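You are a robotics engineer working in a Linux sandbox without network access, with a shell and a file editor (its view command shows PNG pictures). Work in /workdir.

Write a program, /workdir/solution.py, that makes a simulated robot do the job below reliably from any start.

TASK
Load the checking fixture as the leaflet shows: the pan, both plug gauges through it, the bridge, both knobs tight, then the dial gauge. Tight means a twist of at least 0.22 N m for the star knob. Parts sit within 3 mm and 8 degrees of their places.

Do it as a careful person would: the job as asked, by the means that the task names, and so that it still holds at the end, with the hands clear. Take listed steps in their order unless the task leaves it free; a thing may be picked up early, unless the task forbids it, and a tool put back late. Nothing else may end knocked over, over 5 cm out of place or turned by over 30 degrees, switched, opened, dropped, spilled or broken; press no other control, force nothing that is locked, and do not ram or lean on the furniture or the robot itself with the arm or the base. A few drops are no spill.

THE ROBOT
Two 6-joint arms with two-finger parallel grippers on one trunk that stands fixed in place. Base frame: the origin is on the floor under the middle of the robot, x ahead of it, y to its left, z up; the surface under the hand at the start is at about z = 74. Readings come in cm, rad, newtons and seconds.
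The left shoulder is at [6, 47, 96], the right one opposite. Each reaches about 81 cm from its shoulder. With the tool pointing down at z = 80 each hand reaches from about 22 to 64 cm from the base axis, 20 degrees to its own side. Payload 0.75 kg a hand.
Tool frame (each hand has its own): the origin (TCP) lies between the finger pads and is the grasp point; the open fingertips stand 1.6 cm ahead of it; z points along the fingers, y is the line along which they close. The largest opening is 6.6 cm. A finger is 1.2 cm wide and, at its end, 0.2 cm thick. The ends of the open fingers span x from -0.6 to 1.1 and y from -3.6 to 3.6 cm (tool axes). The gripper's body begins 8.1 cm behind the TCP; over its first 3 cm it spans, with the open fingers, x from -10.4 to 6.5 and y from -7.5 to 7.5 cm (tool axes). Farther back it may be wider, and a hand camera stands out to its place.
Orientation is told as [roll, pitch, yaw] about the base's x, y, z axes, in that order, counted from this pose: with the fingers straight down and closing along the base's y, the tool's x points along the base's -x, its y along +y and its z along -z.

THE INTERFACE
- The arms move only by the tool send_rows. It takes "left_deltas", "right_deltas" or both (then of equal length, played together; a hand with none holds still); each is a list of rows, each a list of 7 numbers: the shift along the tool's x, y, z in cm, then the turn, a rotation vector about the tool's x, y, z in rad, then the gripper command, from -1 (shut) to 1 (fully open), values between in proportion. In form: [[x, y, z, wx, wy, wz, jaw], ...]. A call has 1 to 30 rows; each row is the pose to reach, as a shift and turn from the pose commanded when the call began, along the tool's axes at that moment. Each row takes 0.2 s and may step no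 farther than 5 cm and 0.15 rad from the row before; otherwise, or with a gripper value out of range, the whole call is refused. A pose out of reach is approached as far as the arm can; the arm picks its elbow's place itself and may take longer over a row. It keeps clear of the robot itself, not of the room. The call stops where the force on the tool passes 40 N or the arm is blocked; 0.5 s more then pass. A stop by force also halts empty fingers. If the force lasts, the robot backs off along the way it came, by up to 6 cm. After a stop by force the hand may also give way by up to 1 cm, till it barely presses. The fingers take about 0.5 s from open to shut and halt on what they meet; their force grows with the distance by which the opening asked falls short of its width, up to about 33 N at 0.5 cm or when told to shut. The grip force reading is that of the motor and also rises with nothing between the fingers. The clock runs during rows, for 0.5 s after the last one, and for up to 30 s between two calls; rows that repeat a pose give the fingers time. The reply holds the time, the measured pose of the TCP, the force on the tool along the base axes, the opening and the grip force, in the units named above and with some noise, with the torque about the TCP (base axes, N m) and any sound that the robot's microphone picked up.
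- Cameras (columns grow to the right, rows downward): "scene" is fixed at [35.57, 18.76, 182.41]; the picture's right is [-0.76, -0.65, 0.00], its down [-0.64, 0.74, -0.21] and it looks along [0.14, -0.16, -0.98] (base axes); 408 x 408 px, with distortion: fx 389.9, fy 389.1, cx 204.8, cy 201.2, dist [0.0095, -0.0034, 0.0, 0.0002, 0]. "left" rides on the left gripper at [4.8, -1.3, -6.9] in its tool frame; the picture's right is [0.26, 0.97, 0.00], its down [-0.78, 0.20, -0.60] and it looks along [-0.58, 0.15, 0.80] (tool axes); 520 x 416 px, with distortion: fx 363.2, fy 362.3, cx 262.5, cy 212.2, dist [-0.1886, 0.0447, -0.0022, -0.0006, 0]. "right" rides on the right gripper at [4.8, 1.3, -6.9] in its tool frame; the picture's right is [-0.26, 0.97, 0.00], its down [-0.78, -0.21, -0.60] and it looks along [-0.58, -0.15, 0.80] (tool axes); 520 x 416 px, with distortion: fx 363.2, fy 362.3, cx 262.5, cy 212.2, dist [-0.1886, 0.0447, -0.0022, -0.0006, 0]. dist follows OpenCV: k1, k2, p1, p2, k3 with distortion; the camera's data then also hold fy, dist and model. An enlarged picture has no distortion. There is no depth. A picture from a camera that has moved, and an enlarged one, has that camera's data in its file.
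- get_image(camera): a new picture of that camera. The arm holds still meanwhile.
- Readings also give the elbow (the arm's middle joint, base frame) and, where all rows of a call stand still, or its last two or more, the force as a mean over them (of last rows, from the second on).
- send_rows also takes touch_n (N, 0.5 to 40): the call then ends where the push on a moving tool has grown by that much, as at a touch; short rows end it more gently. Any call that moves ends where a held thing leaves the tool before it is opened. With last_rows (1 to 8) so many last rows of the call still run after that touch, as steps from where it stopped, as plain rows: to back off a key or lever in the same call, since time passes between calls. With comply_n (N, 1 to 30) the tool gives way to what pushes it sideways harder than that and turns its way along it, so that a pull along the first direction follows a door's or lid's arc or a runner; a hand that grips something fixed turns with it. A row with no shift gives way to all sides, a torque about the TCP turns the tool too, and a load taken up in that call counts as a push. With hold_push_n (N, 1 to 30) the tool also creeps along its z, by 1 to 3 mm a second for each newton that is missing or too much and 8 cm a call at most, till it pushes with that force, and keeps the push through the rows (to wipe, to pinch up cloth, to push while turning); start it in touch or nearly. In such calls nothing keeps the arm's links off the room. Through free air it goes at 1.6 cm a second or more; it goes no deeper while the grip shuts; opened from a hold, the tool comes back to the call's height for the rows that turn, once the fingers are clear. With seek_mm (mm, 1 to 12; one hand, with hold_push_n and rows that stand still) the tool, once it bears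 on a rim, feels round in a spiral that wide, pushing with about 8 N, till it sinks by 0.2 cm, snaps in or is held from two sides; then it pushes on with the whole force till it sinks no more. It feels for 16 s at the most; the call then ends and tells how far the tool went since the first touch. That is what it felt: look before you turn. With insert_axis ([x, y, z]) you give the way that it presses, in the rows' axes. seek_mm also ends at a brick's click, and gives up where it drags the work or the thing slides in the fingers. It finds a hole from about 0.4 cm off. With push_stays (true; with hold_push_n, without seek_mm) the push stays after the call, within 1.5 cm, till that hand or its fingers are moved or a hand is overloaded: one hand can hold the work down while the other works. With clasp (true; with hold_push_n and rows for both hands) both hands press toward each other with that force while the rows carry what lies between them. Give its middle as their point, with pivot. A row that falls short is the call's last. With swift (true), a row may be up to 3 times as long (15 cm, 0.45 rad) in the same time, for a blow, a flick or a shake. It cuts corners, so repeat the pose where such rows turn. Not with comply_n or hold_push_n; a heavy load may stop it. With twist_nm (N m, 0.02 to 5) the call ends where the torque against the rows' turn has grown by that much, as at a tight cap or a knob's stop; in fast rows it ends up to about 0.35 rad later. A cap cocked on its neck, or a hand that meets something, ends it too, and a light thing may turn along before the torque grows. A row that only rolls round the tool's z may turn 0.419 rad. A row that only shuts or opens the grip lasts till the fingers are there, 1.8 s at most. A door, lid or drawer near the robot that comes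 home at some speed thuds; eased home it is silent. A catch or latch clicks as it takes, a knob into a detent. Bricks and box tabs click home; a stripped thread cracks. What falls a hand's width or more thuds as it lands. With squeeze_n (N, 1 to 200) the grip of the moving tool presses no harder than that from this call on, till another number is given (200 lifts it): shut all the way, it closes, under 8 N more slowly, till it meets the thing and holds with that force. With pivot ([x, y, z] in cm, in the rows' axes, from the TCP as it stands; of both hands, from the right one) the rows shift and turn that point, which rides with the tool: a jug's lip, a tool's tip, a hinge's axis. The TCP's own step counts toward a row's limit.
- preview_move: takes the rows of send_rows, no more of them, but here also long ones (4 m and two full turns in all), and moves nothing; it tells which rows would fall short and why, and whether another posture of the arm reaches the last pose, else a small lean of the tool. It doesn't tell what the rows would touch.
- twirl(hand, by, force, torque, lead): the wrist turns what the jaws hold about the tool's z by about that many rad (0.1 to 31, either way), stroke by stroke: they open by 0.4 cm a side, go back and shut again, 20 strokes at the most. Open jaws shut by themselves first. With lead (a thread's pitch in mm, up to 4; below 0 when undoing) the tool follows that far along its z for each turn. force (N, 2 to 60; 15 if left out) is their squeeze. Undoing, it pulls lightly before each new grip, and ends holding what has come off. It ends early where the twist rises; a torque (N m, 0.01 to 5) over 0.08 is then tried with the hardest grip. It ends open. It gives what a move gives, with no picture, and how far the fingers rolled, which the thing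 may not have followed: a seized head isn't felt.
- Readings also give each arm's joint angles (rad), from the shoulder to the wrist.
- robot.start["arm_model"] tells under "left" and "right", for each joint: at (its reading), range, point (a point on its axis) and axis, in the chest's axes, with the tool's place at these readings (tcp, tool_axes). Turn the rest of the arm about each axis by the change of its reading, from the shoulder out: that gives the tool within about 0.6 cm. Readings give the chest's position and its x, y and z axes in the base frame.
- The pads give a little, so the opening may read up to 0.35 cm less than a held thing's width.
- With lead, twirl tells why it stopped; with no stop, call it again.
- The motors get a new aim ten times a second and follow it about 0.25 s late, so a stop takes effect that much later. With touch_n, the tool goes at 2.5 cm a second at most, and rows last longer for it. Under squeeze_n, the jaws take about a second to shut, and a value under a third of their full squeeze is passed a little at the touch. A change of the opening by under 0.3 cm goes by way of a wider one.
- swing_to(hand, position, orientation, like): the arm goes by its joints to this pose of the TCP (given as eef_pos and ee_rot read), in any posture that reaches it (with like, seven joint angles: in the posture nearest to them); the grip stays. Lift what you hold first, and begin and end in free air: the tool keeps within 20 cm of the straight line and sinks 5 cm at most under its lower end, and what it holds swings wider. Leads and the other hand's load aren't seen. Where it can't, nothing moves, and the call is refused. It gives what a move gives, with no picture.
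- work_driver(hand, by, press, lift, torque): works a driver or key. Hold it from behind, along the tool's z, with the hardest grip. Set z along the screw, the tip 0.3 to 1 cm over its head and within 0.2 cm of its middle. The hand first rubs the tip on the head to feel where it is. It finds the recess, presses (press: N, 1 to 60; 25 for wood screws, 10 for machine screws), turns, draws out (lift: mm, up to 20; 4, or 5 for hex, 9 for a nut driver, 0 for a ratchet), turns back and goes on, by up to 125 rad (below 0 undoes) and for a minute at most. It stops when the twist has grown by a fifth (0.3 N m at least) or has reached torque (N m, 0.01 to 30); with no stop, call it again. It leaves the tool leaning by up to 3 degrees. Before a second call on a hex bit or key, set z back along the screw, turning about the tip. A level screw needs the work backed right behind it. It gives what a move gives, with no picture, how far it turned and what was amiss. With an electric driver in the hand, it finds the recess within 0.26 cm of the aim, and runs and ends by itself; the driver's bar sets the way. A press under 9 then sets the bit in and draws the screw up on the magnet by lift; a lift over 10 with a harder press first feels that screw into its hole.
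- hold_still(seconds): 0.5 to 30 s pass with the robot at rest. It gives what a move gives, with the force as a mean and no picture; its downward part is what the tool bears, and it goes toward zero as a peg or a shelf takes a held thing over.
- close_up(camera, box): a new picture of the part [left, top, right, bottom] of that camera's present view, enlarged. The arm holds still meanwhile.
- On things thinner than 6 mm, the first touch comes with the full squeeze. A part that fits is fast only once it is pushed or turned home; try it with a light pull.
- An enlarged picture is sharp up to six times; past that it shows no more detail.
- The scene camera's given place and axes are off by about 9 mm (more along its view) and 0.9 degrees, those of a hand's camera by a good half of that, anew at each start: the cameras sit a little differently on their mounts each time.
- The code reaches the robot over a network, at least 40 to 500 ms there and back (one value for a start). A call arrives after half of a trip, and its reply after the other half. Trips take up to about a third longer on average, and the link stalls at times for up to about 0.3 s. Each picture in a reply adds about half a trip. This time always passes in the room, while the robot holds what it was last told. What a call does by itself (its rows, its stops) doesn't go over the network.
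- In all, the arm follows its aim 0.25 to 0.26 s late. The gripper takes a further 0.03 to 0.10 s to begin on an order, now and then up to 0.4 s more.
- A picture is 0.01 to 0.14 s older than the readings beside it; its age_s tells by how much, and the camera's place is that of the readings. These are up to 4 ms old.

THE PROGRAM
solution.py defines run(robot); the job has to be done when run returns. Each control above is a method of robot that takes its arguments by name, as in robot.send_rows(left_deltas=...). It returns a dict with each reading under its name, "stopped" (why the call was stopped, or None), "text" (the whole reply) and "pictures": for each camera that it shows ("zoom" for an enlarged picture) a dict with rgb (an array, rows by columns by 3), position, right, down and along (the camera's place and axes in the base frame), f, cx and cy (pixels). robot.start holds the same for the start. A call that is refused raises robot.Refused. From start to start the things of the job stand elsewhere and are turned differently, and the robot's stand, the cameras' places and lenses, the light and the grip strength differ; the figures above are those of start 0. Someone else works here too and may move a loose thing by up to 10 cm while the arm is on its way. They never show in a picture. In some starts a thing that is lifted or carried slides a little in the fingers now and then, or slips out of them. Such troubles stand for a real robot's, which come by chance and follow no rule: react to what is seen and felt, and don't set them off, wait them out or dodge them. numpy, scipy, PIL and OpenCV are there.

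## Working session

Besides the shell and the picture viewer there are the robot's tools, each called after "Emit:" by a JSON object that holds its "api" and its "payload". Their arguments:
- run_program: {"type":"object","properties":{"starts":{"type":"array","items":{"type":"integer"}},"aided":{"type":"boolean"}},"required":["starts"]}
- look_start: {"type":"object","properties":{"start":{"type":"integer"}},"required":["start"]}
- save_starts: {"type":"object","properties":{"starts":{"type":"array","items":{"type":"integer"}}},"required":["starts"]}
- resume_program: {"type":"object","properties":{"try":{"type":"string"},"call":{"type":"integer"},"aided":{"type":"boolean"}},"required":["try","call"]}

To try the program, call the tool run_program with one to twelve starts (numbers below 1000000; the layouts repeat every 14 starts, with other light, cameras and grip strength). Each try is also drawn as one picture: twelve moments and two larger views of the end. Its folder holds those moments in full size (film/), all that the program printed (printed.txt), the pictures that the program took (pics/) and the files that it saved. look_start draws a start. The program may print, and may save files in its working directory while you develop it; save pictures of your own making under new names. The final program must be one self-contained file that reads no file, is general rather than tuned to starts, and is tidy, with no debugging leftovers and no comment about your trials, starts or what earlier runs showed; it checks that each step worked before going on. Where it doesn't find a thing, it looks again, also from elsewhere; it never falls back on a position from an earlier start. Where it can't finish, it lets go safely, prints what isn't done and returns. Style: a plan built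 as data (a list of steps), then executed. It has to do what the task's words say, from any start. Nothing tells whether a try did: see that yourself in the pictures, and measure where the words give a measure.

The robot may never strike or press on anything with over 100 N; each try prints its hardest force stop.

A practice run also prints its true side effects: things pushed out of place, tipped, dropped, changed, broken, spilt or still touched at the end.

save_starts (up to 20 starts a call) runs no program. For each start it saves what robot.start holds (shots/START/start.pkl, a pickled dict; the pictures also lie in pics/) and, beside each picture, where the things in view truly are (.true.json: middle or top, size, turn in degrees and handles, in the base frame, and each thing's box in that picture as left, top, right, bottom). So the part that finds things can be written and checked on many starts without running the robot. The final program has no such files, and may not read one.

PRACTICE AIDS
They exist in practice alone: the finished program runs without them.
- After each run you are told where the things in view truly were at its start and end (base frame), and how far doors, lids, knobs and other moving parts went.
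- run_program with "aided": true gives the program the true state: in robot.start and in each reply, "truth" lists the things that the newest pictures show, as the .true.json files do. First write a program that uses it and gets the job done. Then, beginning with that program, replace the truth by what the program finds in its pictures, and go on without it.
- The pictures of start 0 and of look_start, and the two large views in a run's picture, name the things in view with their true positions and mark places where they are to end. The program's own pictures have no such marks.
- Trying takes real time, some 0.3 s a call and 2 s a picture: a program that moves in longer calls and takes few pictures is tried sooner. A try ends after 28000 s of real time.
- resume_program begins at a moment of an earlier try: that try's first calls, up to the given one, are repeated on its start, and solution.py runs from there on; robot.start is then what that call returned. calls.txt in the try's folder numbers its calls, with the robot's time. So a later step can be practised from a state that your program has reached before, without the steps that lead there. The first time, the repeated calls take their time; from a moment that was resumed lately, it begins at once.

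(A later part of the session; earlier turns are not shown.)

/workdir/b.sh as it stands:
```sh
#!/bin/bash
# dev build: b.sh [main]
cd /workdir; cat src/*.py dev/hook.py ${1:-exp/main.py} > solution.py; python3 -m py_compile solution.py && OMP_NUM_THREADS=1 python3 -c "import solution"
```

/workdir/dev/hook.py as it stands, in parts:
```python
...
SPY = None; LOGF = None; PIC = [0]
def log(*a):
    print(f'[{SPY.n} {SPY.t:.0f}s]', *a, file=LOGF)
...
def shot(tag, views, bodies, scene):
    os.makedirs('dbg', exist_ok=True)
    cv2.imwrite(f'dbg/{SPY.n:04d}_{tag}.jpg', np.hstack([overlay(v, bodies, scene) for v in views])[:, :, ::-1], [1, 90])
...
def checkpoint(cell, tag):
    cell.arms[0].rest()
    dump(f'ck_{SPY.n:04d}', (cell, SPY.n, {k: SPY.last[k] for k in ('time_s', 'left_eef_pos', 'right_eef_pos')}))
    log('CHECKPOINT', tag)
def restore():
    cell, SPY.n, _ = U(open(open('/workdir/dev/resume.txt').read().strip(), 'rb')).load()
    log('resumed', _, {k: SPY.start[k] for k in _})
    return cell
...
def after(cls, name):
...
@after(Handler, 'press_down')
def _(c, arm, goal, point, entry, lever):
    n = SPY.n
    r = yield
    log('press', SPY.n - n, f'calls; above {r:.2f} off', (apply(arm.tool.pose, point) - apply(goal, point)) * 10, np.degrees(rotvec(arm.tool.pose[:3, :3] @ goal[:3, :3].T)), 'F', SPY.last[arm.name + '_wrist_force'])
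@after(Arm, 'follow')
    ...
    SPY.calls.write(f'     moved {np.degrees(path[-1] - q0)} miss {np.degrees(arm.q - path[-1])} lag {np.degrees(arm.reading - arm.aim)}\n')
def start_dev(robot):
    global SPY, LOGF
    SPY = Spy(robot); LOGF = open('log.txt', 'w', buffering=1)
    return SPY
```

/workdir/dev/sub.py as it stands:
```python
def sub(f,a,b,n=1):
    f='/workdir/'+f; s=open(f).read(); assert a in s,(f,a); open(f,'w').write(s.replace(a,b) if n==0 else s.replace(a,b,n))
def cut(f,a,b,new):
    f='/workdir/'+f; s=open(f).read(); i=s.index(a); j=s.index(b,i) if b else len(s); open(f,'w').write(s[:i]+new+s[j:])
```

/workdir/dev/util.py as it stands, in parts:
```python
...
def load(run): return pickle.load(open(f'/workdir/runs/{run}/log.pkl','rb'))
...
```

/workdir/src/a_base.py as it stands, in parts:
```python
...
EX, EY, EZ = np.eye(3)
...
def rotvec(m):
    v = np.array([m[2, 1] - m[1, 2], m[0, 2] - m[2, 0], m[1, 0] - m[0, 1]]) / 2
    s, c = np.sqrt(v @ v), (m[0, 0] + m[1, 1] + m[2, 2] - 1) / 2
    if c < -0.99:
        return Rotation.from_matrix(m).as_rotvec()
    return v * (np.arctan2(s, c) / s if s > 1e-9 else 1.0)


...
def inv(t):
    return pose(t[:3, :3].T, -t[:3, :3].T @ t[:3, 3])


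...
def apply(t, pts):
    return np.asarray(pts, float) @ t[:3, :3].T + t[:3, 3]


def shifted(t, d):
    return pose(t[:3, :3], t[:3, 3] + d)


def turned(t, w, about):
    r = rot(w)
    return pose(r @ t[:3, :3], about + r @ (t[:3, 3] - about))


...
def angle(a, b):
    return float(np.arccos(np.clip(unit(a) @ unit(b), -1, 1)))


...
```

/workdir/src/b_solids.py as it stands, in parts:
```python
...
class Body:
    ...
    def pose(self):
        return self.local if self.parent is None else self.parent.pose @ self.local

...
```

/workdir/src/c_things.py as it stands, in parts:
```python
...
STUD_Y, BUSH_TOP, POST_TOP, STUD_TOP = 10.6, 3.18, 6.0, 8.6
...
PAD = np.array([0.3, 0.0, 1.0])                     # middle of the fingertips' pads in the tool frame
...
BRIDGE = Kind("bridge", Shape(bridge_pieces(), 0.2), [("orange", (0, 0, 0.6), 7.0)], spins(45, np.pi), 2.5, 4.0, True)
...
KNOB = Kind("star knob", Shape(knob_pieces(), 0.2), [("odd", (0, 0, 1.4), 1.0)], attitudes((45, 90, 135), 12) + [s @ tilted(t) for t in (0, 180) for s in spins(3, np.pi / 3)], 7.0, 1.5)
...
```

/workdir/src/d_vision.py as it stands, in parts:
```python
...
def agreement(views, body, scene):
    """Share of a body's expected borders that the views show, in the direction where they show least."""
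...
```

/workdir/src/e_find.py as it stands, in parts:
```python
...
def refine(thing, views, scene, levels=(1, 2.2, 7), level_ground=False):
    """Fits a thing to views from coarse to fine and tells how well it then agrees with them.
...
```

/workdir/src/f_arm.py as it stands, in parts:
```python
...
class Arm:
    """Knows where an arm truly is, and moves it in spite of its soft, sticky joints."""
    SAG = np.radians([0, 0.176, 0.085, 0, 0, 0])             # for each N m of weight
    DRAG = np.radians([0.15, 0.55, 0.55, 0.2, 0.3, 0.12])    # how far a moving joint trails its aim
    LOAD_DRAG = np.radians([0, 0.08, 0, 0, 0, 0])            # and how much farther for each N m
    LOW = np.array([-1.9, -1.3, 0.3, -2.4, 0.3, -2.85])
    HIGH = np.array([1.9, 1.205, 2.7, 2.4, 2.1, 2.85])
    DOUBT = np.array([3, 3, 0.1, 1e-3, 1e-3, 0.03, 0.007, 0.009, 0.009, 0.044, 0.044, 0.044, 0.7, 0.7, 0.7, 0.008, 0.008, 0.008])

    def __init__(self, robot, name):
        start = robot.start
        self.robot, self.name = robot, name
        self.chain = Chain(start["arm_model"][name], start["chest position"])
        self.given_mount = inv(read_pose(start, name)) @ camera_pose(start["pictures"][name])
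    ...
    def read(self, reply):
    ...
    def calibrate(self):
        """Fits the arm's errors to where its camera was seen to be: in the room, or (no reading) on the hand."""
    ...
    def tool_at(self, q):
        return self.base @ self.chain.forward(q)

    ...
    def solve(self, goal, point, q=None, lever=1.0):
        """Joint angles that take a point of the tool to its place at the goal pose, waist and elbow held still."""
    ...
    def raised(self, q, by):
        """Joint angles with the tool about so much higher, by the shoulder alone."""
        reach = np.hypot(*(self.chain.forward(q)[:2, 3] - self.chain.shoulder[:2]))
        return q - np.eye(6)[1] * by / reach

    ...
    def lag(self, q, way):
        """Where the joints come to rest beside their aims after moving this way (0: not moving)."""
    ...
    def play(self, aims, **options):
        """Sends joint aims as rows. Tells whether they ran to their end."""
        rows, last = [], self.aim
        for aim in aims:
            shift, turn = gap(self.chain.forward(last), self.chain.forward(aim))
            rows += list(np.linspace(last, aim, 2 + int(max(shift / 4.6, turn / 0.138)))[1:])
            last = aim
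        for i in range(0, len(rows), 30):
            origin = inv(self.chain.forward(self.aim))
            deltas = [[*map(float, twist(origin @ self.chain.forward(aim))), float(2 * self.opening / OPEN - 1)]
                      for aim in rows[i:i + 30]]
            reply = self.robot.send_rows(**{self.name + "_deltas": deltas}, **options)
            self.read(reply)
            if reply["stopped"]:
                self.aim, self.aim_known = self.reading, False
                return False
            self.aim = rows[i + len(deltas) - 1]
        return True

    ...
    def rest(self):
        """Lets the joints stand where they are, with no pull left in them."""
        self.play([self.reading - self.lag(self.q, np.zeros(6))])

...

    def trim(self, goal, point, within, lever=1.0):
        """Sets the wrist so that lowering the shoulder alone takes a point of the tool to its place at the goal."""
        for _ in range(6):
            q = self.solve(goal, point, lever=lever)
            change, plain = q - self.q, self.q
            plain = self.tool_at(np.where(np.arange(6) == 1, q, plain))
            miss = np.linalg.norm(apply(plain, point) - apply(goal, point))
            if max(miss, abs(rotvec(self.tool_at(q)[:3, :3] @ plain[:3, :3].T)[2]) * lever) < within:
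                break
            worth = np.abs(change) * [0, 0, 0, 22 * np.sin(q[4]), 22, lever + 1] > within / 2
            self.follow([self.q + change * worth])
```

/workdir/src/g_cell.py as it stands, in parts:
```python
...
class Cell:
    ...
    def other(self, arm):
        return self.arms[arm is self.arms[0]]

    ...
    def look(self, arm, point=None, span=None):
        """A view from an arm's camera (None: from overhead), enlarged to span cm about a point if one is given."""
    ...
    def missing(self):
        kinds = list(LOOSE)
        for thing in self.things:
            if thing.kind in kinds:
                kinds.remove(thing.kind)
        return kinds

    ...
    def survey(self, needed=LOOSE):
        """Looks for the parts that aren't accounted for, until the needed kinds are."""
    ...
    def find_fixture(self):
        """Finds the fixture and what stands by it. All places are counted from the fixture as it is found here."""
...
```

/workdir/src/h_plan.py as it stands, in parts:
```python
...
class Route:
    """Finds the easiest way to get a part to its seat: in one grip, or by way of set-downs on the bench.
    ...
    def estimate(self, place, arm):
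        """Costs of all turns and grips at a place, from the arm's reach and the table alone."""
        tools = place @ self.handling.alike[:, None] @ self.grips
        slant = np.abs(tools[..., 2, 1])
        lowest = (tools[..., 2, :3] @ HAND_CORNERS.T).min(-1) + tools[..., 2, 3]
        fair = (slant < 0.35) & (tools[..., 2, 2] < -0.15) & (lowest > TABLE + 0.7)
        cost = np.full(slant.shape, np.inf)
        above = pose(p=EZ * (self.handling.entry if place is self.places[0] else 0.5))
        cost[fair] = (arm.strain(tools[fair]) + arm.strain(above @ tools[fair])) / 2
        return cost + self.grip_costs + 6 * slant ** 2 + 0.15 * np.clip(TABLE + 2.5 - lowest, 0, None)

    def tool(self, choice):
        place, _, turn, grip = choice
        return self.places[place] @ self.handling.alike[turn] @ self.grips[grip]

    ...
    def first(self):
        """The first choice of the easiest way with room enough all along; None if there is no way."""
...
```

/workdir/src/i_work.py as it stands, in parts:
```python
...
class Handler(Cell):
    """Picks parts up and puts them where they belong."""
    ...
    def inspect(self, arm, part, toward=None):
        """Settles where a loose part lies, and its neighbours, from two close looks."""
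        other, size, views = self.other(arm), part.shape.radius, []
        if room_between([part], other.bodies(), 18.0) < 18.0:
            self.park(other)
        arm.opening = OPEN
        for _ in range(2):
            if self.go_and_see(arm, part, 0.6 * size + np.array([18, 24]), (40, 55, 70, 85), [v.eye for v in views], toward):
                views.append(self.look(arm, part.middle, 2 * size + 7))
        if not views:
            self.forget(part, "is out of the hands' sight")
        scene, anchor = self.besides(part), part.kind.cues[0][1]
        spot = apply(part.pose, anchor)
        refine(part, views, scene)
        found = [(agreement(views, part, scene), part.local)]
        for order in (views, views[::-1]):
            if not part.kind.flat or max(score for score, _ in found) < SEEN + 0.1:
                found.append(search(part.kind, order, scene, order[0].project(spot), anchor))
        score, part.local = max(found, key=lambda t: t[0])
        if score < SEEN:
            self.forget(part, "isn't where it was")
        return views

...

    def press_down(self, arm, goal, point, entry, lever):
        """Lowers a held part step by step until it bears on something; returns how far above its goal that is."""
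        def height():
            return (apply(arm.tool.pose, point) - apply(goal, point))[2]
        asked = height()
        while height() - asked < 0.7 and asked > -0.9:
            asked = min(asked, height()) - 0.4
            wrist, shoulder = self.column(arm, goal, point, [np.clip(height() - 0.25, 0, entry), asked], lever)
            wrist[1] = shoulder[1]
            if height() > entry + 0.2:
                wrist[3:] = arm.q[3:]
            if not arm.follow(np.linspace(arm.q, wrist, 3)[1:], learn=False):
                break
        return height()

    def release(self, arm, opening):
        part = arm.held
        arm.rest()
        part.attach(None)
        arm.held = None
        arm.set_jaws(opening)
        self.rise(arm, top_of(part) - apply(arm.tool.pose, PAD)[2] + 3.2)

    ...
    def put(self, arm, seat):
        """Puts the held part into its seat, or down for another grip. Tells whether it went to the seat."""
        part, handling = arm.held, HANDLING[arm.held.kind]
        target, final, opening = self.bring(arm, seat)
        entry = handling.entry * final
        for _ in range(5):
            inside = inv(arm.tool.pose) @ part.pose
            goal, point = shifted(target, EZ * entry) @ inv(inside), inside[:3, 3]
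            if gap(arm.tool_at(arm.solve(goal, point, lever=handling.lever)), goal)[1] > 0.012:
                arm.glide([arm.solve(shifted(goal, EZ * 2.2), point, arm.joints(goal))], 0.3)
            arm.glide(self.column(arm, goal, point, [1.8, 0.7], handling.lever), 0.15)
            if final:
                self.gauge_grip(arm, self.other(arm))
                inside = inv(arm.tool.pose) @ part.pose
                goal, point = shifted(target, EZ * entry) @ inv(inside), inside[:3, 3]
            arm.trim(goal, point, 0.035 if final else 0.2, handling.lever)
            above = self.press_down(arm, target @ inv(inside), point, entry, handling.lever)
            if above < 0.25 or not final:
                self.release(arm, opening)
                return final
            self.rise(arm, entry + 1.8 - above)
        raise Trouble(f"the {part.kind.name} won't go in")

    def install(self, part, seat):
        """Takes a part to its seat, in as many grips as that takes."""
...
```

View /workdir/dev/t.png

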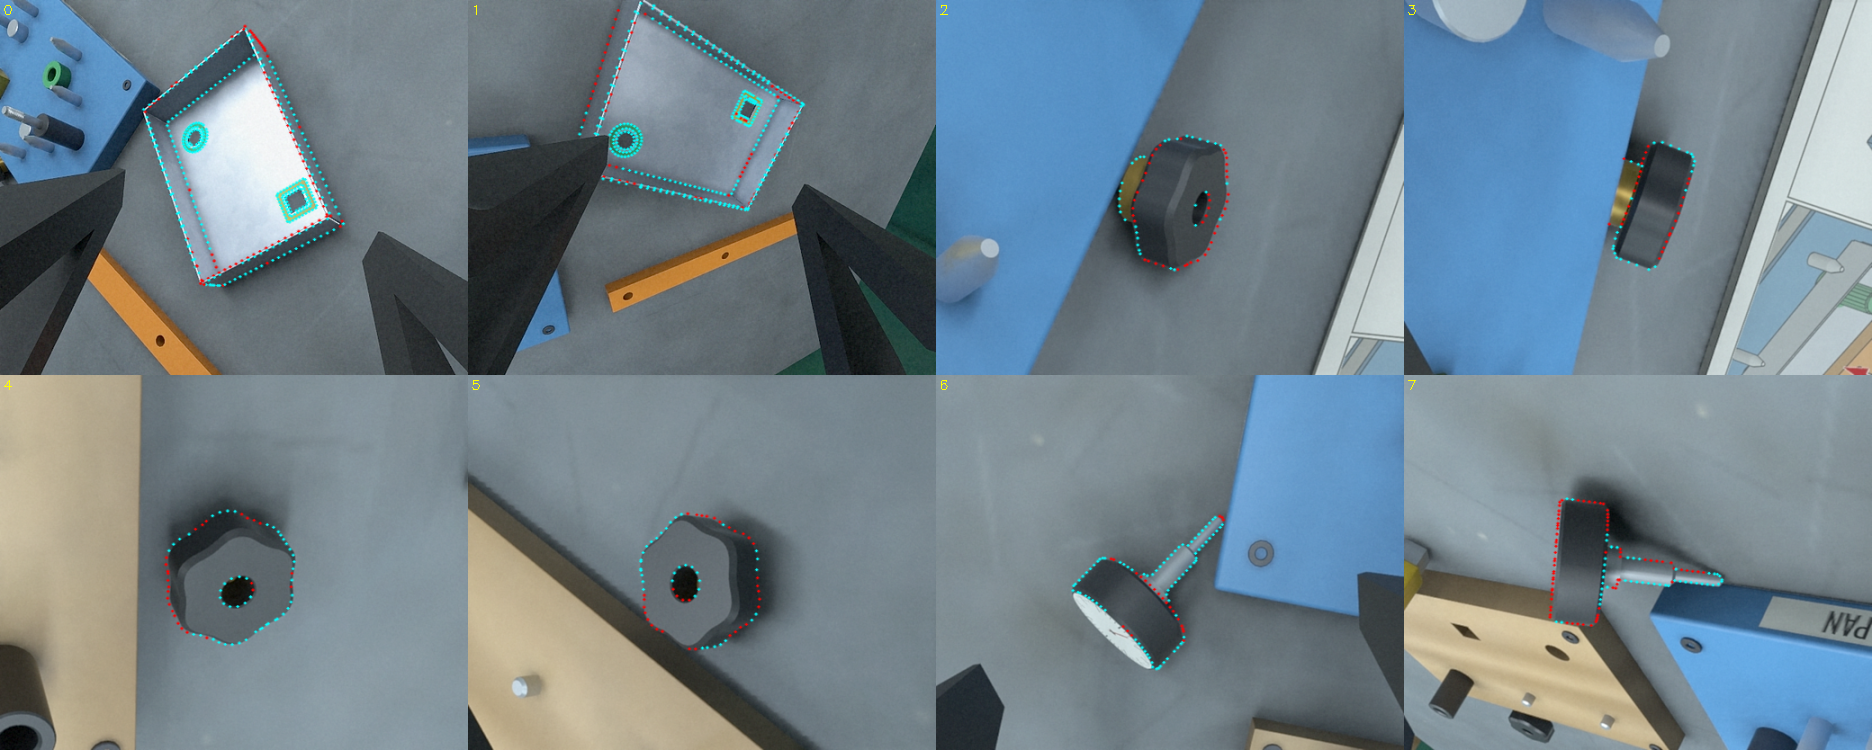

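```bash
cd /workdir && python3 - <<'E'
import json
d=json.load(open('shots/4/pics/000_scene.true.json'))
for t in d['things']: print({k:v for k,v in t.items() if k!='box'})
print([k for k in d])
E
sed -n '305,345p' runs/009_start18/calls_dev.txt | cut -c1-10 >/dev/null; grep -A1 -E "^(31[0-6]|33[0-7]) " runs/009_start18/calls_dev.txt | sed 's/ q\[.*//; s/send_rows//' | cut -c1-170
```

```text
{'name': 'cover pan', 'centre': [44.0, 24.3, 75.4], 'size': [15.0, 10.0, 2.8], 'yaw': 67.0, 'tilt': 0, 'foot_top_z': [74.0, 76.8]}
{'name': 'round plug gauge', 'centre': [36.4, 3.1, 76.2], 'size': [1.8, 1.8, 4.4], 'yaw': -119.0, 'tilt': 0, 'foot_top_z': [74.0, 78.4]}
{'name': 'square plug gauge', 'centre': [44.7, -30.1, 76.2], 'size': [1.7, 1.7, 4.4], 'yaw': -124.0, 'tilt': 0, 'foot_top_z': [74.0, 78.4]}
{'name': 'clamp bridge', 'centre': [57.9, 28.8, 74.6], 'size': [24.4, 2.6, 1.2], 'yaw': -84.0, 'tilt': 0, 'foot_top_z': [74.0, 75.2]}
{'name': 'dial gauge', 'centre': [42.1, -14.8, 75.3], 'size': [4.2, 4.2, 6.0], 'yaw': -35.0, 'tilt': 67, 'foot_top_z': [72.1, 78.6]}
{'name': 'star knob', 'centre': [61.7, -0.4, 75.2], 'size': [3.4, 3.4, 2.0], 'yaw': -82.0, 'tilt': 45, 'foot_top_z': [73.0, 77.5]}
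{'name': 'star knob', 'centre': [62.0, -33.0, 75.0], 'size': [3.4, 3.4, 2.0], 'yaw': -145.0, 'tilt': 0, 'foot_top_z': [74.0, 76.0]}
['time_s', 'things']
310 510.8  left n2 p[52.03, -0.17, 85.33] F[-9.8, 6.7, -3.3] T[-0.09, -0.09, 0.09] w2.57 g22.7
     moved [ 0.   0.   0.  -0.2  0.3  0. ] miss [ 0.01  0.   -0.07  0.16  0.52  0.01] lag [-0.05  1.89  0.59  0.08  0.44  0.01]
311 511.7  left n2 p[52.17, -0.14, 85.35] F[3.2, -3.2, -1.9] T[0.04, 0.21, -0.05] w2.57 g22.8
     moved [ 0.    0.    0.   -0.21 -0.47  0.  ] miss [ 0.01 -0.03  0.01 -0.14  0.11 -0.13] lag [-0.05  1.85  0.67 -0.09  0.29 -0.14]
312 512.9  left n3 p[52.14, -0.06, 84.46] F[-9.7, 7.4, -0.5] T[0.01, 0.1, 0.01] w2.57 g22.8
     moved [0.   0.29 0.   0.   0.   0.  ] miss [-0.02  0.55 -0.1  -0.03 -0.13 -0.22] lag [-0.08  0.99  0.56 -0.21  0.17 -0.23]
313 514.1  left n3 p[52.12, -0.02, 83.71] F[-14.0, 10.5, 0.4] T[-0.01, -0.12, 0.14] w2.57 g23.1
     moved [0.   0.35 0.   0.   0.   0.  ] miss [ 0.01  0.4  -0.17 -0.05 -0.18 -0.18] lag [-0.05  0.84  0.49 -0.23  0.12 -0.18]
314 515.3  left n3 p[52.15, -0.04, 83.28] F[5.0, -3.0, 2.4] T[0.26, 0.12, -0.17] w2.6 g23.0
     moved [0.   0.39 0.   0.26 0.1  0.52] miss [-0.02 -0.03  0.19  0.03 -0.64 -0.64] lag [-0.08  0.41  0.85 -0.27 -0.31 -0.65]
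315 516.5  left n3 p[52.16, -0.11, 83.27] F[-10.5, 9.3, 3.4] T[-0.03, -0.12, -0.16] w2.57 g22.9
     moved [0.   0.37 0.   0.2  0.22 0.3 ] miss [ 0.01 -0.32  0.01  0.01 -0.43 -0.55] lag [-0.05  0.12  0.67 -0.28 -0.1  -0.57]
316 517.7  left n3 p[52.16, -0.1, 83.27] F[-4.4, 4.9, 6.1] T[-0.02, 0.17, -0.27] w2.57 g22.8
     moved [ 0.    0.69  0.   -0.05  0.41  0.56] miss [-0.01 -0.69 -0.02  0.05 -0.33 -0.56] lag [-0.07 -0.25  0.63 -0.02 -0.   -0.58]
--
330 532.3  left n3 p[52.08, -0.12, 84.35] F[0.4, -1.2, 0.7] T[0.13, 0.12, -0.09] w2.57 g23.1
     moved [0.   0.29 0.   0.   0.   0.  ] miss [-0.01  0.3  -0.18 -0.13  0.01 -0.08] lag [-0.01  0.66  0.71 -0.3  -0.04 -0.21]
331 533.5  left n3 p[52.04, -0.08, 83.8] F[-3.2, 1.7, 0.3] T[0.05, 0.11, -0.03] w2.57 g23.1
     moved [0.   0.35 0.   0.   0.   0.  ] miss [-0.    0.11  0.08  0.02 -0.15 -0.1 ] lag [ 0.    0.47  0.96 -0.14 -0.2  -0.23]
332 534.7  left n3 p[51.97, -0.08, 83.14] F[-11.4, 7.0, -0.2] T[0.08, 0.06, -0.06] w2.57 g22.9
     moved [ 0.    0.39  0.    0.1  -0.17  0.06] miss [ 0.02  0.36 -0.3  -0.01  0.18  0.33] lag [ 0.02  0.72  0.58 -0.25  0.25  0.11]
333 535.9  left n3 p[51.97, -0.06, 82.6] F[-6.1, 3.8, 0.6] T[0.1, 0.14, -0.11] w2.57 g23.3
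     moved [ 0.    0.39  0.    0.01 -0.36 -0.42] miss [-0.01  0.12  0.02  0.11 -0.    0.02] lag [-0.    0.48  0.9  -0.13  0.07 -0.01]
334 537.0  left n3 p[52.01, -0.08, 82.09] F[-4.6, 4.5, 2.0] T[0.11, 0.12, -0.11] w2.57 g22.5
     moved [ 0.    0.4   0.    0.07 -0.38 -0.31] miss [ 0.    0.11 -0.03  0.04 -0.06 -0.09] lag [ 0.01  0.47  0.85 -0.2   0.01 -0.12]
335 538.2  left n3 p[52.14, -0.09, 81.96] F[-16.4, 14.2, 5.9] T[-0.19, -0.02, 0.12] w2.57 g23.0
     moved [ 0.    0.4   0.    0.08 -0.27 -0.14] miss [-0.08 -0.01 -0.5  -0.01  0.38  0.25] lag [-0.08  0.36  0.38 -0.25  0.44  0.22]
336 539.4  left n3 p[52.16, -0.09, 81.94] F[-15.7, 14.6, 8.4] T[-0.06, -0.01, 0.03] w2.57 g22.8
     moved [ 0.    0.65  0.    0.21 -0.   -0.15] miss [-0.05 -0.29 -0.7  -0.23  0.58  0.45] lag [-0.05  0.08  0.18 -0.48  0.64  0.41]
337 540.6  left n3 p[52.15, -0.05, 81.82] F[-11.3, 10.0, 8.6] T[-0.25, -0.04, 0.0] w2.6 g23.1
     moved [ 0.    1.01  0.    0.21  0.02 -0.11] miss [-0.24 -0.81  0.02  0.71  0.07 -0.28] lag [-0.23 -0.44  0.9   0.47 -0.09 -0.31]
```

```bash
cd /workdir && PYTHONPATH=dev python3 - <<'E'
from sub import *
cut('src/f_arm.py','    def trim(self',None,'''    def miss(self, goal, point, lever):
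        """How far from its place at the goal a point of the tool would land if the shoulder alone were lowered."""
        q = self.solve(goal, point, lever=lever)
        landing = self.tool_at(np.where(np.arange(6) == 1, q, self.q))
        askew = rotvec(self.tool_at(q)[:3, :3] @ landing[:3, :3].T)[2]
        return np.hypot(np.linalg.norm(apply(landing, point) - apply(goal, point)), askew * lever)

    def urge(self, q, moving):
        """One small step toward joint angles; only the moving joints are pulled past their friction."""
        way = np.clip((q - self.q) / 0.002, -1, 1) * moving
        return self.play([q - self.offsets - self.lag(q, way)] * 2)

    def trim(self, goal, point, within, lever=1.0):
        """Sets the wrist so that lowering the shoulder alone takes a point of the tool to its place at the goal."""
        for _ in range(5):
            if self.miss(goal, point, lever) > within:
                self.urge(np.where(self.WRIST, self.solve(goal, point, lever=lever), self.q), 0.6 * self.WRIST)
''')
sub('src/f_arm.py','    LOW = np','    WRIST = np.arange(6) >= 3\n    LOW = np')
cut('src/i_work.py','    def press_down','    def release','''    def press_down(self, arm, goal, point, entry, lever, patience):
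        """Lowers a held part step by step, feeling round where it bears on something too soon.

        Returns how far above its goal it comes to rest."""
        def height():
            return (apply(arm.tool.pose, point) - apply(goal, point))[2]
        start, lowest, stalls, extra = arm.q, height(), 0, np.zeros(6)
        while stalls < (1 if lowest < 0.15 else patience):
            spiral = 0.05 * np.sqrt(max(stalls - 2, 0)) * np.array([np.cos(1.2 * stalls), np.sin(1.2 * stalls), np.sin(0.8 * stalls)])
            aim = shifted(goal, [*spiral[:2], np.clip(height() - 0.3 * (stalls == 0), 0, entry)])
            q = arm.solve(turned(aim, EZ * spiral[2] / max(lever, 2), apply(aim, point)), point, lever=lever)
            extra = np.clip(0.7 * extra + 0.5 * (q - arm.q), -0.012, 0.012) * arm.WRIST * (stalls > 0)
            q[[0, 1, 2]] = start[0], arm.raised(arm.q, -min(0.15 + 0.15 * stalls, 0.6))[1], start[2]
            if not arm.urge(q + extra, [0, 1, 0, 0.6, 0.6, 0.6]):
                break
            stalls, lowest = (0, height()) if height() < lowest - 0.08 else (stalls + 1, lowest)
        return height()

''')
sub('src/i_work.py','''        refine(part, views, scene)
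        found = [(agreement(views, part, scene), part.local)]
''','''        found = [(refine(part, views, scene, level_ground=part.kind.flat), part.local)]
''')
sub('src/i_work.py','''            arm.trim(goal, point, 0.035 if final else 0.2, handling.lever)
            above = self.press_down(arm, target @ inv(inside), point, entry, handling.lever)
''','''            arm.trim(goal, point, 0.1 if final else 0.3, handling.lever)
            above = self.press_down(arm, target @ inv(inside), point, entry, handling.lever, 20 if final else 3)
            if part.kind is KNOB and final: return final
''')
sub('dev/hook.py','def _(c, arm, goal, point, entry, lever):\n    n = SPY.n\n','def _(c, arm, goal, point, entry, lever, patience):\n    n = SPY.n; PRESS[:] = [goal, point]\n')
sub('dev/hook.py',"    log('press', SPY.n","    PRESS.clear(); log('press', SPY.n")
sub('dev/hook.py','def start_dev','''PRESS = []
@after(Arm, 'urge')
def _(arm, q, moving):
    q0 = arm.q
    yield
    SPY.calls.write(f'     urged {np.degrees(q - q0)} went {np.degrees(arm.q - q0)} lag {np.degrees(arm.reading - arm.aim)}\\n')
    if PRESS:
        goal, point = PRESS
        SPY.calls.write(f"     P {SPY.n} {(apply(arm.tool.pose, point) - apply(goal, point)) * 10} {np.degrees(rotvec(arm.tool.pose[:3, :3] @ goal[:3, :3].T))} Fz {SPY.last[arm.name + '_wrist_force'][2]}\\n")
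def truth(name):
    return [(t['centre'], t['yaw'], t['tilt']) + tuple((k, v) for k, v in t.items() if k not in ('name', 'centre', 'yaw', 'tilt', 'size', 'box', 'foot_top_z')) for t in SPY.last.get('truth', []) if name in t['name']]
def start_dev''')
E
cat > exp/m4.py <<'E'
def run(robot):
    spy=start_dev(robot)
    try:
        if robot.start['time_s']>1: c=restore()
        else:
            c=Handler(spy); c.find_fixture()
            for a in c.arms: c.calibrate(a)
            c.done=[]; checkpoint(c,'calibrated')
        F=c.fixture.pose
        S=[(BRIDGE,(0,0,6)),(KNOB,(0,-STUD_Y,7.2))]
        for k,p in S[len(c.done):]:
            for attempt in range(3):
                try:
                    if k in c.missing(): c.survey([k])
                    def cost(t):
                        r=Route(c,t,F@pose(p=p)); r.first(); return r.total
                    part=min([t for t in c.things if t.kind is k and t not in c.done],key=cost)
                    arm=c.install(part,F@pose(p=p)); break
                except Trouble as e:
                    log('TROUBLE',e)
                    if any(a.held for a in c.arms): raise
            else: return
            log('truth',truth(k.name))
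            c.done.append(part); checkpoint(c,k.name)
        w=c.other(arm)
        def see(tag):
            v=c.look(w,apply(F,(0,-STUD_Y,8.6)),7.0); shot(tag,[v],[],c.things); log(tag,truth('knob'),'pad',apply(inv(F)@arm.tool.pose,PAD),'lean',np.degrees(angle(arm.tool.pose[:3,2],-EZ)),arm.torque,arm.width)
        see('before')
        for i in range(6):
            r=spy.twirl(hand=arm.name,by=(2,5,15,31,31,31)[i],lead=1.25,torque=0.35); arm.read(r); see('twirl')
    except Exception:
        log(traceback.format_exc())
E
PYTHONPATH=dev python3 - <<'E'
from sub import *
sub('src/h_plan.py','''        return cost + self.grip_costs''','''        if place is self.places[0] and self.part.kind is KNOB:
            cost += 40 * (1 + tools[..., 2, 2])
        return cost + self.grip_costs''')
E
./b.sh exp/m4.py
```

```text
(no output)
```

Emit:
{"api": "run_program", "payload": {"starts": [18,20,1,11], "aided": true}}

```text
start 18: the program ran to its end; ended at 352 s after 214 calls; force stops 0; side effects: cf knob1 is still touched; picture: runs/012_start18/film.png
truly, at the start (base frame, cm): cover pan middle [43.9, 24.3, 75.4], turned 67.0 degrees; round plug gauge middle [36.4, 3.1, 76.2], turned -119.0 degrees; square plug gauge middle [44.7, -30.1, 76.2], turned -124.0 degrees; clamp bridge middle [57.9, 28.8, 74.6], turned -84.0 degrees; dial gauge middle [42.1, -14.8, 75.3], turned -35.0 degrees; star knob middle [61.7, -0.4, 75.2], turned -82.0 degrees; star knob middle [62.0, -33.0, 75.0], turned -145.0 degrees
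truly, at the end (base frame, cm): cover pan middle [43.9, 24.3, 75.4], turned 67.0 degrees; round plug gauge middle [36.4, 3.1, 76.2], turned -119.0 degrees; square plug gauge middle [44.7, -30.1, 76.2], turned -124.0 degrees; clamp bridge middle [52.0, -1.0, 80.2], turned -90.0 degrees; dial gauge middle [42.1, -14.8, 75.3], turned -35.0 degrees; star knob middle [61.7, -0.4, 75.2], turned -82.0 degrees; star knob middle [52.0, -11.6, 82.9], turned -70.0 degrees; leaflet middle [78.2, -10.3, 87.3], turned -89.0 degrees

start 20: the program ran to its end; ended at 451 s after 302 calls; force stops 0; side effects: cf bridge is still touched; cf knob0 is still touched; picture: runs/012_start20/film.png
truly, at the start (base frame, cm): cover pan middle [44.1, 24.8, 75.4], turned 85.0 degrees; round plug gauge middle [34.1, -26.4, 76.2], turned -8.0 degrees; square plug gauge middle [38.0, -13.9, 76.2], turned -46.0 degrees; clamp bridge middle [59.3, 33.7, 74.6], turned -105.0 degrees; dial gauge middle [59.4, -27.3, 76.1], turned 75.0 degrees; star knob middle [66.4, -32.3, 75.0], turned -87.0 degrees; star knob middle [68.2, -20.0, 75.0], turned -88.0 degrees
truly, at the end (base frame, cm): cover pan middle [44.1, 24.8, 75.4], turned 85.0 degrees; round plug gauge middle [34.1, -26.4, 76.2], turned -8.0 degrees; square plug gauge middle [38.0, -13.9, 76.2], turned -46.0 degrees; clamp bridge middle [52.0, -0.9, 80.3], turned -90.0 degrees; dial gauge middle [59.4, -27.3, 76.1], turned 75.0 degrees; star knob middle [52.0, -11.6, 82.9], turned 135.0 degrees; star knob middle [68.2, -20.0, 75.0], turned -88.0 degrees; leaflet middle [79.1, 5.1, 87.3], turned -85.0 degrees

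start 1: the program ran to its end; ended at 474 s after 211 calls; force stops 0; side effects: none; picture: runs/012_start1/film.png
truly, at the start (base frame, cm): cover pan middle [45.4, 20.8, 75.4], turned -18.0 degrees; round plug gauge middle [40.7, 4.5, 76.2], turned -67.0 degrees; square plug gauge middle [55.7, -16.0, 76.2], turned 92.0 degrees; clamp bridge middle [55.2, 34.4, 74.6], turned -162.0 degrees; dial gauge middle [43.9, -18.1, 75.3], turned -105.0 degrees; star knob middle [43.1, -29.1, 75.0], turned 146.0 degrees; star knob middle [52.5, -27.4, 76.6], turned -158.0 degrees
truly, at the end (base frame, cm): cover pan middle [45.4, 20.8, 75.4], turned -18.0 degrees; round plug gauge middle [40.7, 4.5, 76.2], turned -67.0 degrees; square plug gauge middle [55.7, -16.0, 76.2], turned 92.0 degrees; clamp bridge middle [52.0, -1.0, 80.2], turned 90.0 degrees; dial gauge middle [43.9, -18.1, 75.3], turned -105.0 degrees; star knob middle [43.1, -29.1, 75.0], turned 146.0 degrees; star knob middle [52.0, -11.6, 82.9], turned -23.0 degrees; leaflet middle [82.3, -2.9, 87.3], turned -90.0 degrees

start 11: the program ran to its end; ended at 606 s after 205 calls; force stops 0; side effects: cf knob0 is still touched; picture: runs/012_start11/film.png
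truly, at the start (base frame, cm): cover pan middle [37.3, 15.4, 75.4], turned -4.0 degrees; round plug gauge middle [38.9, -21.0, 76.2], turned 65.0 degrees; square plug gauge middle [64.2, -23.7, 76.2], turned 2.0 degrees; clamp bridge middle [42.7, -3.5, 74.6], turned 9.0 degrees; dial gauge middle [45.7, -43.7, 76.1], turned -91.0 degrees; star knob middle [48.2, -53.6, 76.6], turned 90.0 degrees; star knob middle [41.2, -33.4, 75.0], turned -148.0 degrees
truly, at the end (base frame, cm): cover pan middle [37.3, 15.4, 75.4], turned -4.0 degrees; round plug gauge middle [38.9, -21.0, 76.2], turned 65.0 degrees; square plug gauge middle [64.2, -23.7, 76.2], turned 2.0 degrees; clamp bridge middle [52.0, -21.1, 80.2], turned 90.0 degrees; dial gauge middle [45.7, -43.7, 76.1], turned -91.0 degrees; star knob middle [52.0, -31.6, 82.3], turned 129.0 degrees; star knob middle [41.2, -33.4, 75.0], turned -148.0 degrees; leaflet middle [81.3, -20.3, 87.3], turned -84.0 degrees
```

```bash
cd /workdir && for s in 18 1; do echo == $s; grep -v -E "find|calibrated" runs/012_start$s/log.txt | cut -c1-330; done
```

```text
== 18
[69 142s] route bridge 0.5 l@13(60,29) lean36 a36 o1.8 c0.2 > l@0(54,-1) lean36 a36 o1.8 c0.3
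[69 142s] route bridge 0.5 l@13(60,29) lean36 a36 o1.8 c0.2 > l@0(54,-1) lean36 a36 o1.8 c0.3
[77 163s] inspect left bridge [60.27 27.89 74.59] tilt 0.0 moved [-0.  -0.1  0. ] low 0.00 score 0.71
[77 163s] route bridge 0.5 l@13(60,29) lean36 a36 o1.8 c0.2 > l@0(54,-1) lean36 a36 o1.8 c0.3
[84 175s] trim 0 calls; miss [ 0.94 -0.04  0.12] [-1.1  -0.16 -0.11] above 0.00
[86 178s] picked bridge width 2.57 of 2.6
[86 178s] route bridge 0.2 l@0(54,-1) lean37 a37 o1.8 c0.2
[93 189s] gauge bridge [54.23 -1.98 85.77] tilt 1.0 score 0.51 [0.18, 0.54] change [ 0.55  0.2  -0.13]mm [-0.82  0.29 -0.5 ]deg
[93 189s] route bridge 0.1 l@0(54,-1) lean37 a37 o1.8 c0.1
[99 194s] gauge bridge [54.4  -1.74 83.57] tilt 0.3 score 0.52 [0.15, 0.54] change [-0.46  0.05 -0.12]mm [ 0.34 -0.04  0.27]deg
[104 200s] trim 5 calls; miss [-1.07  0.74 -0.57] [-0.32 -0.37 -0.05] above -0.15
[128 224s] press 24 calls; above -0.14 off [-0.1   0.22 -1.44] [-0.4  -0.6  -0.17] F [-3.1, 2.9, 1.3]
[131 228s] truth [([52.0, -1.0, 80.2], -90.0, 0)]
[132 229s] CHECKPOINT bridge
[132 229s] route star k inf 
[132 229s] route star k 0.1 r@53(65,-34) lean1 a0 o1.8 c0.0 > r@0(54,-12) lean0 a0 o1.8 c0.1
[132 229s] route star k 0.1 r@53(65,-34) lean1 a0 o1.8 c0.0 > r@0(54,-12) lean0 a0 o1.8 c0.1
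[138 240s] inspect right star k [ 64.18 -33.99  74.76] tilt 0.4 moved [-0.18 -0.18 -0.24] low -0.24 score 0.34
[138 240s] route star k 0.1 r@53(64,-34) lean0 a0 o1.8 c0.0 > r@0(54,-12) lean0 a0 o1.8 c0.1
[145 255s] trim 1 calls; miss [-0.31  0.15  0.  ] [-0.49  0.35  0.03] above -0.00
[147 259s] picked star knob width 3.25 of 3.3
[147 259s] route star k 0.1 r@0(54,-12) lean1 a1 o1.8 c0.1
[155 279s] gauge star k [ 54.55 -12.21  87.72] tilt 2.7 score 0.50 [0.44, 0.51] change [-0.21  0.33 -1.13]mm [0.07 0.86 4.72]deg
[155 279s] route star k 0.0 r@0(54,-12) lean1 a1 o1.8 c0.0
[162 290s] gauge star k [ 54.25 -12.67  85.78] tilt 0.9 score 0.48 [0.41, 0.49] change [ 0.02 -0.13  0.44]mm [ 0.09 -0.28 -0.25]deg
[162 290s] route star k 0.1 r@0(54,-12) lean1 a1 o1.8 c0.1
[167 296s] gauge star k [ 54.54 -12.37  84.57] tilt 1.0 score 0.58 [0.5, 0.54] change [-0.14 -0.46 -0.19]mm [ 0.21 -0.03  0.57]deg
[167 296s] trim 0 calls; miss [ 0.21 -0.22  0.  ] [ 0.09  0.   -0.32] above 0.98
[200 329s] press 33 calls; above 0.63 off [0.16 0.29 6.32] [0.04 0.69 2.48] F [17.0, 12.2, 11.0]
[200 329s] truth [([61.7, -0.4, 75.2], -82.0, 45), ([52.0, -11.6, 82.9], -58.0, 0)]
[201 330s] CHECKPOINT star knob
[202 330s] before [([61.7, -0.4, 75.2], -82.0, 45), ([52.0, -11.6, 82.9], -58.0, 0)] pad [ -0.   -10.61   9.34] lean 0.5199239417836282 [-0.03  0.25  0.08] 3.22
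[203 338s]   ! twirl None ['fingers rolled: 2.007', 'strokes: 2']
[204 338s] twirl [([61.7, -0.4, 75.2], -82.0, 45), ([52.0, -11.6, 82.9], -153.0, 0)] pad [ -1.28 -10.63   7.82] lean 2.4836184606063547 [ 0.12  0.   -0.01] 5.02
[205 343s]   ! twirl the jaws are shut, and hold nothing ['fingers rolled: 0.0', 'strokes: 0', 'stopped: the jaws are shut, and hold nothing']
[206 343s] twirl [([61.7, -0.4, 75.2], -82.0, 45), ([52.0, -11.6, 82.9], -70.0, 0)] pad [-2.54 -8.97  7.96] lean 3.2501029446994973 [ 0.11 -0.13 -0.01] 0.0
[207 345s]   ! twirl the jaws are shut, and hold nothing ['fingers rolled: 0.0', 'strokes: 0', 'stopped: the jaws are shut, and hold nothing']
[208 345s] twirl [([61.7, -0.4, 75.2], -82.0, 45), ([52.0, -11.6, 82.9], -70.0, 0)] pad [-2.55 -8.97  7.97] lean 3.200424952009898 [ 0.11 -0.1   0.04] 0.0
[209 347s]   ! twirl the jaws are shut, and hold nothing ['fingers rolled: 0.0', 'strokes: 0', 'stopped: the jaws are shut, and hold nothing']
[210 347s] twirl [([61.7, -0.4, 75.2], -82.0, 45), ([52.0, -11.6, 82.9], -70.0, 0)] pad [-2.54 -8.96  7.97] lean 3.1996637681340476 [ 0.14 -0.06  0.02] 0.0
[211 350s]   ! twirl the jaws are shut, and hold nothing ['fingers rolled: 0.0', 'strokes: 0', 'stopped: the jaws are shut, and hold nothing']
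[212 350s] twirl [([61.7, -0.4, 75.2], -82.0, 45), ([52.0, -11.6, 82.9], -70.0, 0)] pad [-2.54 -8.97  7.96] lean 3.167145590460684 [ 0.11 -0.06  0.02] 0.0
[213 352s]   ! twirl the jaws are shut, and hold nothing ['fingers rolled: 0.0', 'strokes: 0', 'stopped: the jaws are shut, and hold nothing']
[214 352s] twirl [([61.7, -0.4, 75.2], -82.0, 45), ([52.0, -11.6, 82.9], -70.0, 0)] pad [-2.54 -8.97  7.97] lean 3.1630584826669224 [ 0.1  -0.08  0.06] 0.0
== 1
[67 137s] route bridge 1.1 l@19(56,33) lean36 a36 o1.8 c0.5 > l@0(54,-2) lean36 a36 o1.8 c0.6
[67 137s] route bridge 1.1 l@19(56,33) lean36 a36 o1.8 c0.5 > l@0(54,-2) lean36 a36 o1.8 c0.6
[73 147s] inspect left bridge [56.81 33.39 74.59] tilt 0.0 moved [0.16 0.06 0.  ] low 0.00 score 0.50
[73 147s] route bridge 1.1 l@19(56,33) lean36 a36 o1.8 c0.5 > l@0(54,-2) lean36 a36 o1.8 c0.6
[84 164s] trim 5 calls; miss [-1.51 -1.53 -1.45] [ 0.36 -2.16 -0.34] above 0.07
[86 168s] picked bridge width 2.59 of 2.6
[86 168s] route bridge 0.5 l@0(54,-2) lean39 a39 o1.8 c0.5
[94 180s] gauge bridge [53.04 -1.79 85.22] tilt 2.2 score 0.44 [0.22, 0.44] change [-0.25  0.5  -1.81]mm [ 1.7  -0.85 -0.93]deg
[94 180s] route bridge 0.4 l@0(53,-2) lean38 a38 o1.8 c0.4
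[100 185s] gauge bridge [53.54 -2.19 84.02] tilt 0.9 score 0.47 [0.35, 0.49] change [ 0.12 -0.44  0.32]mm [-0.7   0.02  0.38]deg
[101 187s] trim 1 calls; miss [ 0.43 -0.05  0.04] [ 0.25 -0.76 -0.03] above 0.83
[121 207s] press 20 calls; above 0.04 off [ 0.5  -0.43  0.4 ] [ 0.74 -0.42  0.14] F [0.4, 0.6, 1.0]
[124 211s] truth [([52.0, -1.0, 80.2], 90.0, 0)]
[125 212s] CHECKPOINT bridge
[125 212s] route star k 0.1 r@53(54,-28) lean0 a0 o1.8 c0.0 > r@0(54,-13) lean0 a0 o1.8 c0.1
[125 212s] route star k 0.1 r@53(45,-30) lean1 a0 o1.8 c0.0 > r@0(54,-13) lean0 a0 o1.8 c0.1
[125 212s] route star k 0.1 r@53(54,-28) lean0 a0 o1.8 c0.0 > r@0(54,-13) lean0 a0 o1.8 c0.1
[131 223s] TROUBLE the star knob isn't where it was
[133 223s] route star k 0.1 r@53(45,-30) lean1 a0 o1.8 c0.0 > r@0(54,-13) lean0 a0 o1.8 c0.1
[133 223s] route star k 0.1 r@53(52,-33) lean1 a0 o1.8 c0.0 > r@0(54,-13) lean0 a0 o1.8 c0.1
[133 223s] route star k 0.1 r@53(52,-33) lean1 a0 o1.8 c0.0 > r@0(54,-13) lean0 a0 o1.8 c0.1
[139 236s] inspect right star k [ 51.34 -33.22  76.49] tilt 0.7 moved [-0.06 -0.01 -0.11] low 1.49 score 0.48
[139 236s] route star k 0.1 r@53(52,-33) lean1 a0 o1.8 c0.0 > r@0(54,-13) lean0 a0 o1.8 c0.1
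[145 250s] trim 0 calls; miss [ 0.02  0.05 -0.  ] [ 0.27 -0.61 -0.16] above 0.00
[147 254s] picked star knob width 3.19 of 3.3
[147 254s] route star k 0.1 r@0(54,-12) lean1 a1 o1.8 c0.1
[156 272s] gauge star k [ 53.53 -12.81  86.41] tilt 1.2 score 0.52 [0.39, 0.51] change [ 0.33 -0.23  1.63]mm [ 0.41  0.4  -4.96]deg
[156 272s] route star k 0.1 r@0(54,-13) lean1 a1 o1.8 c0.1
[163 280s] gauge star k [ 53.84 -12.9   87.08] tilt 0.4 score 0.53 [0.41, 0.59] change [-0.07  0.16 -0.26]mm [0.68 1.38 1.67]deg
[163 280s] route star k 0.1 r@0(54,-13) lean3 a3 o1.8 c0.1
[169 286s] gauge star k [ 53.5  -12.57  84.18] tilt 1.9 score 0.41 [0.37, 0.4] change [0.07 0.05 0.4 ]mm [-1.82 -0.02 -1.23]deg
[170 289s] trim 1 calls; miss [-0.84 -0.01 -0.02] [1.44 0.44 0.45] above 0.56
[197 316s] press 27 calls; above 0.67 off [-0.19  0.24  6.66] [1.16 0.81 3.2 ] F [7.8, 5.3, 10.1]
[197 316s] truth [([43.1, -29.1, 75.0], 146.0, 0), ([52.0, -11.6, 82.9], 152.0, 0)]
[198 316s] CHECKPOINT star knob
[199 316s] before [([43.1, -29.1, 75.0], 146.0, 0), ([52.0, -11.6, 82.9], 152.0, 0)] pad [ -0.   -10.61   9.41] lean 1.971994289190681 [-0.07 -0.04  0.03] 3.22
[200 324s]   ! twirl None ['fingers rolled: 2.007', 'strokes: 2']
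[201 324s] twirl [([43.1, -29.1, 75.0], 146.0, 0), ([52.0, -11.6, 82.9], 38.0, 0)] pad [ -0.33 -10.77   8.37] lean 0.5591676810559653 [ 0.11 -0.15  0.03] 5.04
[202 377s]   ! twirl the arm has no room for the strokes ['fingers rolled: 0.052', 'strokes: 3', 'stopped: the arm has no room for the strokes']
[203 377s] twirl [([43.1, -29.1, 75.0], 146.0, 0), ([52.0, -11.6, 82.9], 29.0, 0)] pad [ -0.12 -10.69   7.36] lean 1.5970063071558787 [ 0.07  0.   -0.01] 2.88
[204 403s]   ! twirl the arm has no room for the strokes ['fingers rolled: 0.052', 'strokes: 3', 'stopped: the arm has no room for the strokes']
[205 403s] twirl [([43.1, -29.1, 75.0], 146.0, 0), ([52.0, -11.6, 82.9], 30.0, 0)] pad [ -0.22 -10.8    7.64] lean 2.1038190340061527 [-0.19 -0.14  0.02] 2.9
[206 467s]   ! twirl the force on the tool changed by as much as was asked; the commanded pose is now the measured one ['stopped: the force on the tool changed by as much as was asked; the commanded pose is now the measured one', 'fingers rolled: 0.262', 'strokes: 3']
[207 467s] twirl [([43.1, -29.1, 75.0], 146.0, 0), ([52.0, -11.6, 82.9], -23.0, 0)] pad [ -0.06 -10.31  10.04] lean 1.642308447830033 [ 0.07 -0.16  0.01] 6.55
[208 472s]   ! twirl the jaws are shut, and hold nothing ['fingers rolled: 0.0', 'strokes: 0', 'stopped: the jaws are shut, and hold nothing']
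[209 472s] twirl [([43.1, -29.1, 75.0], 146.0, 0), ([52.0, -11.6, 82.9], -23.0, 0)] pad [  0.03 -10.16  10.65] lean 1.2839352459894409 [-0.06 -0.02  0.  ] 0.0
[210 474s]   ! twirl the jaws are shut, and hold nothing ['fingers rolled: 0.0', 'strokes: 0', 'stopped: the jaws are shut, and hold nothing']
[211 474s] twirl [([43.1, -29.1, 75.0], 146.0, 0), ([52.0, -11.6, 82.9], -23.0, 0)] pad [  0.05 -10.15  10.64] lean 1.2571569760910397 [-0.04 -0.03 -0.01] 0.0
```

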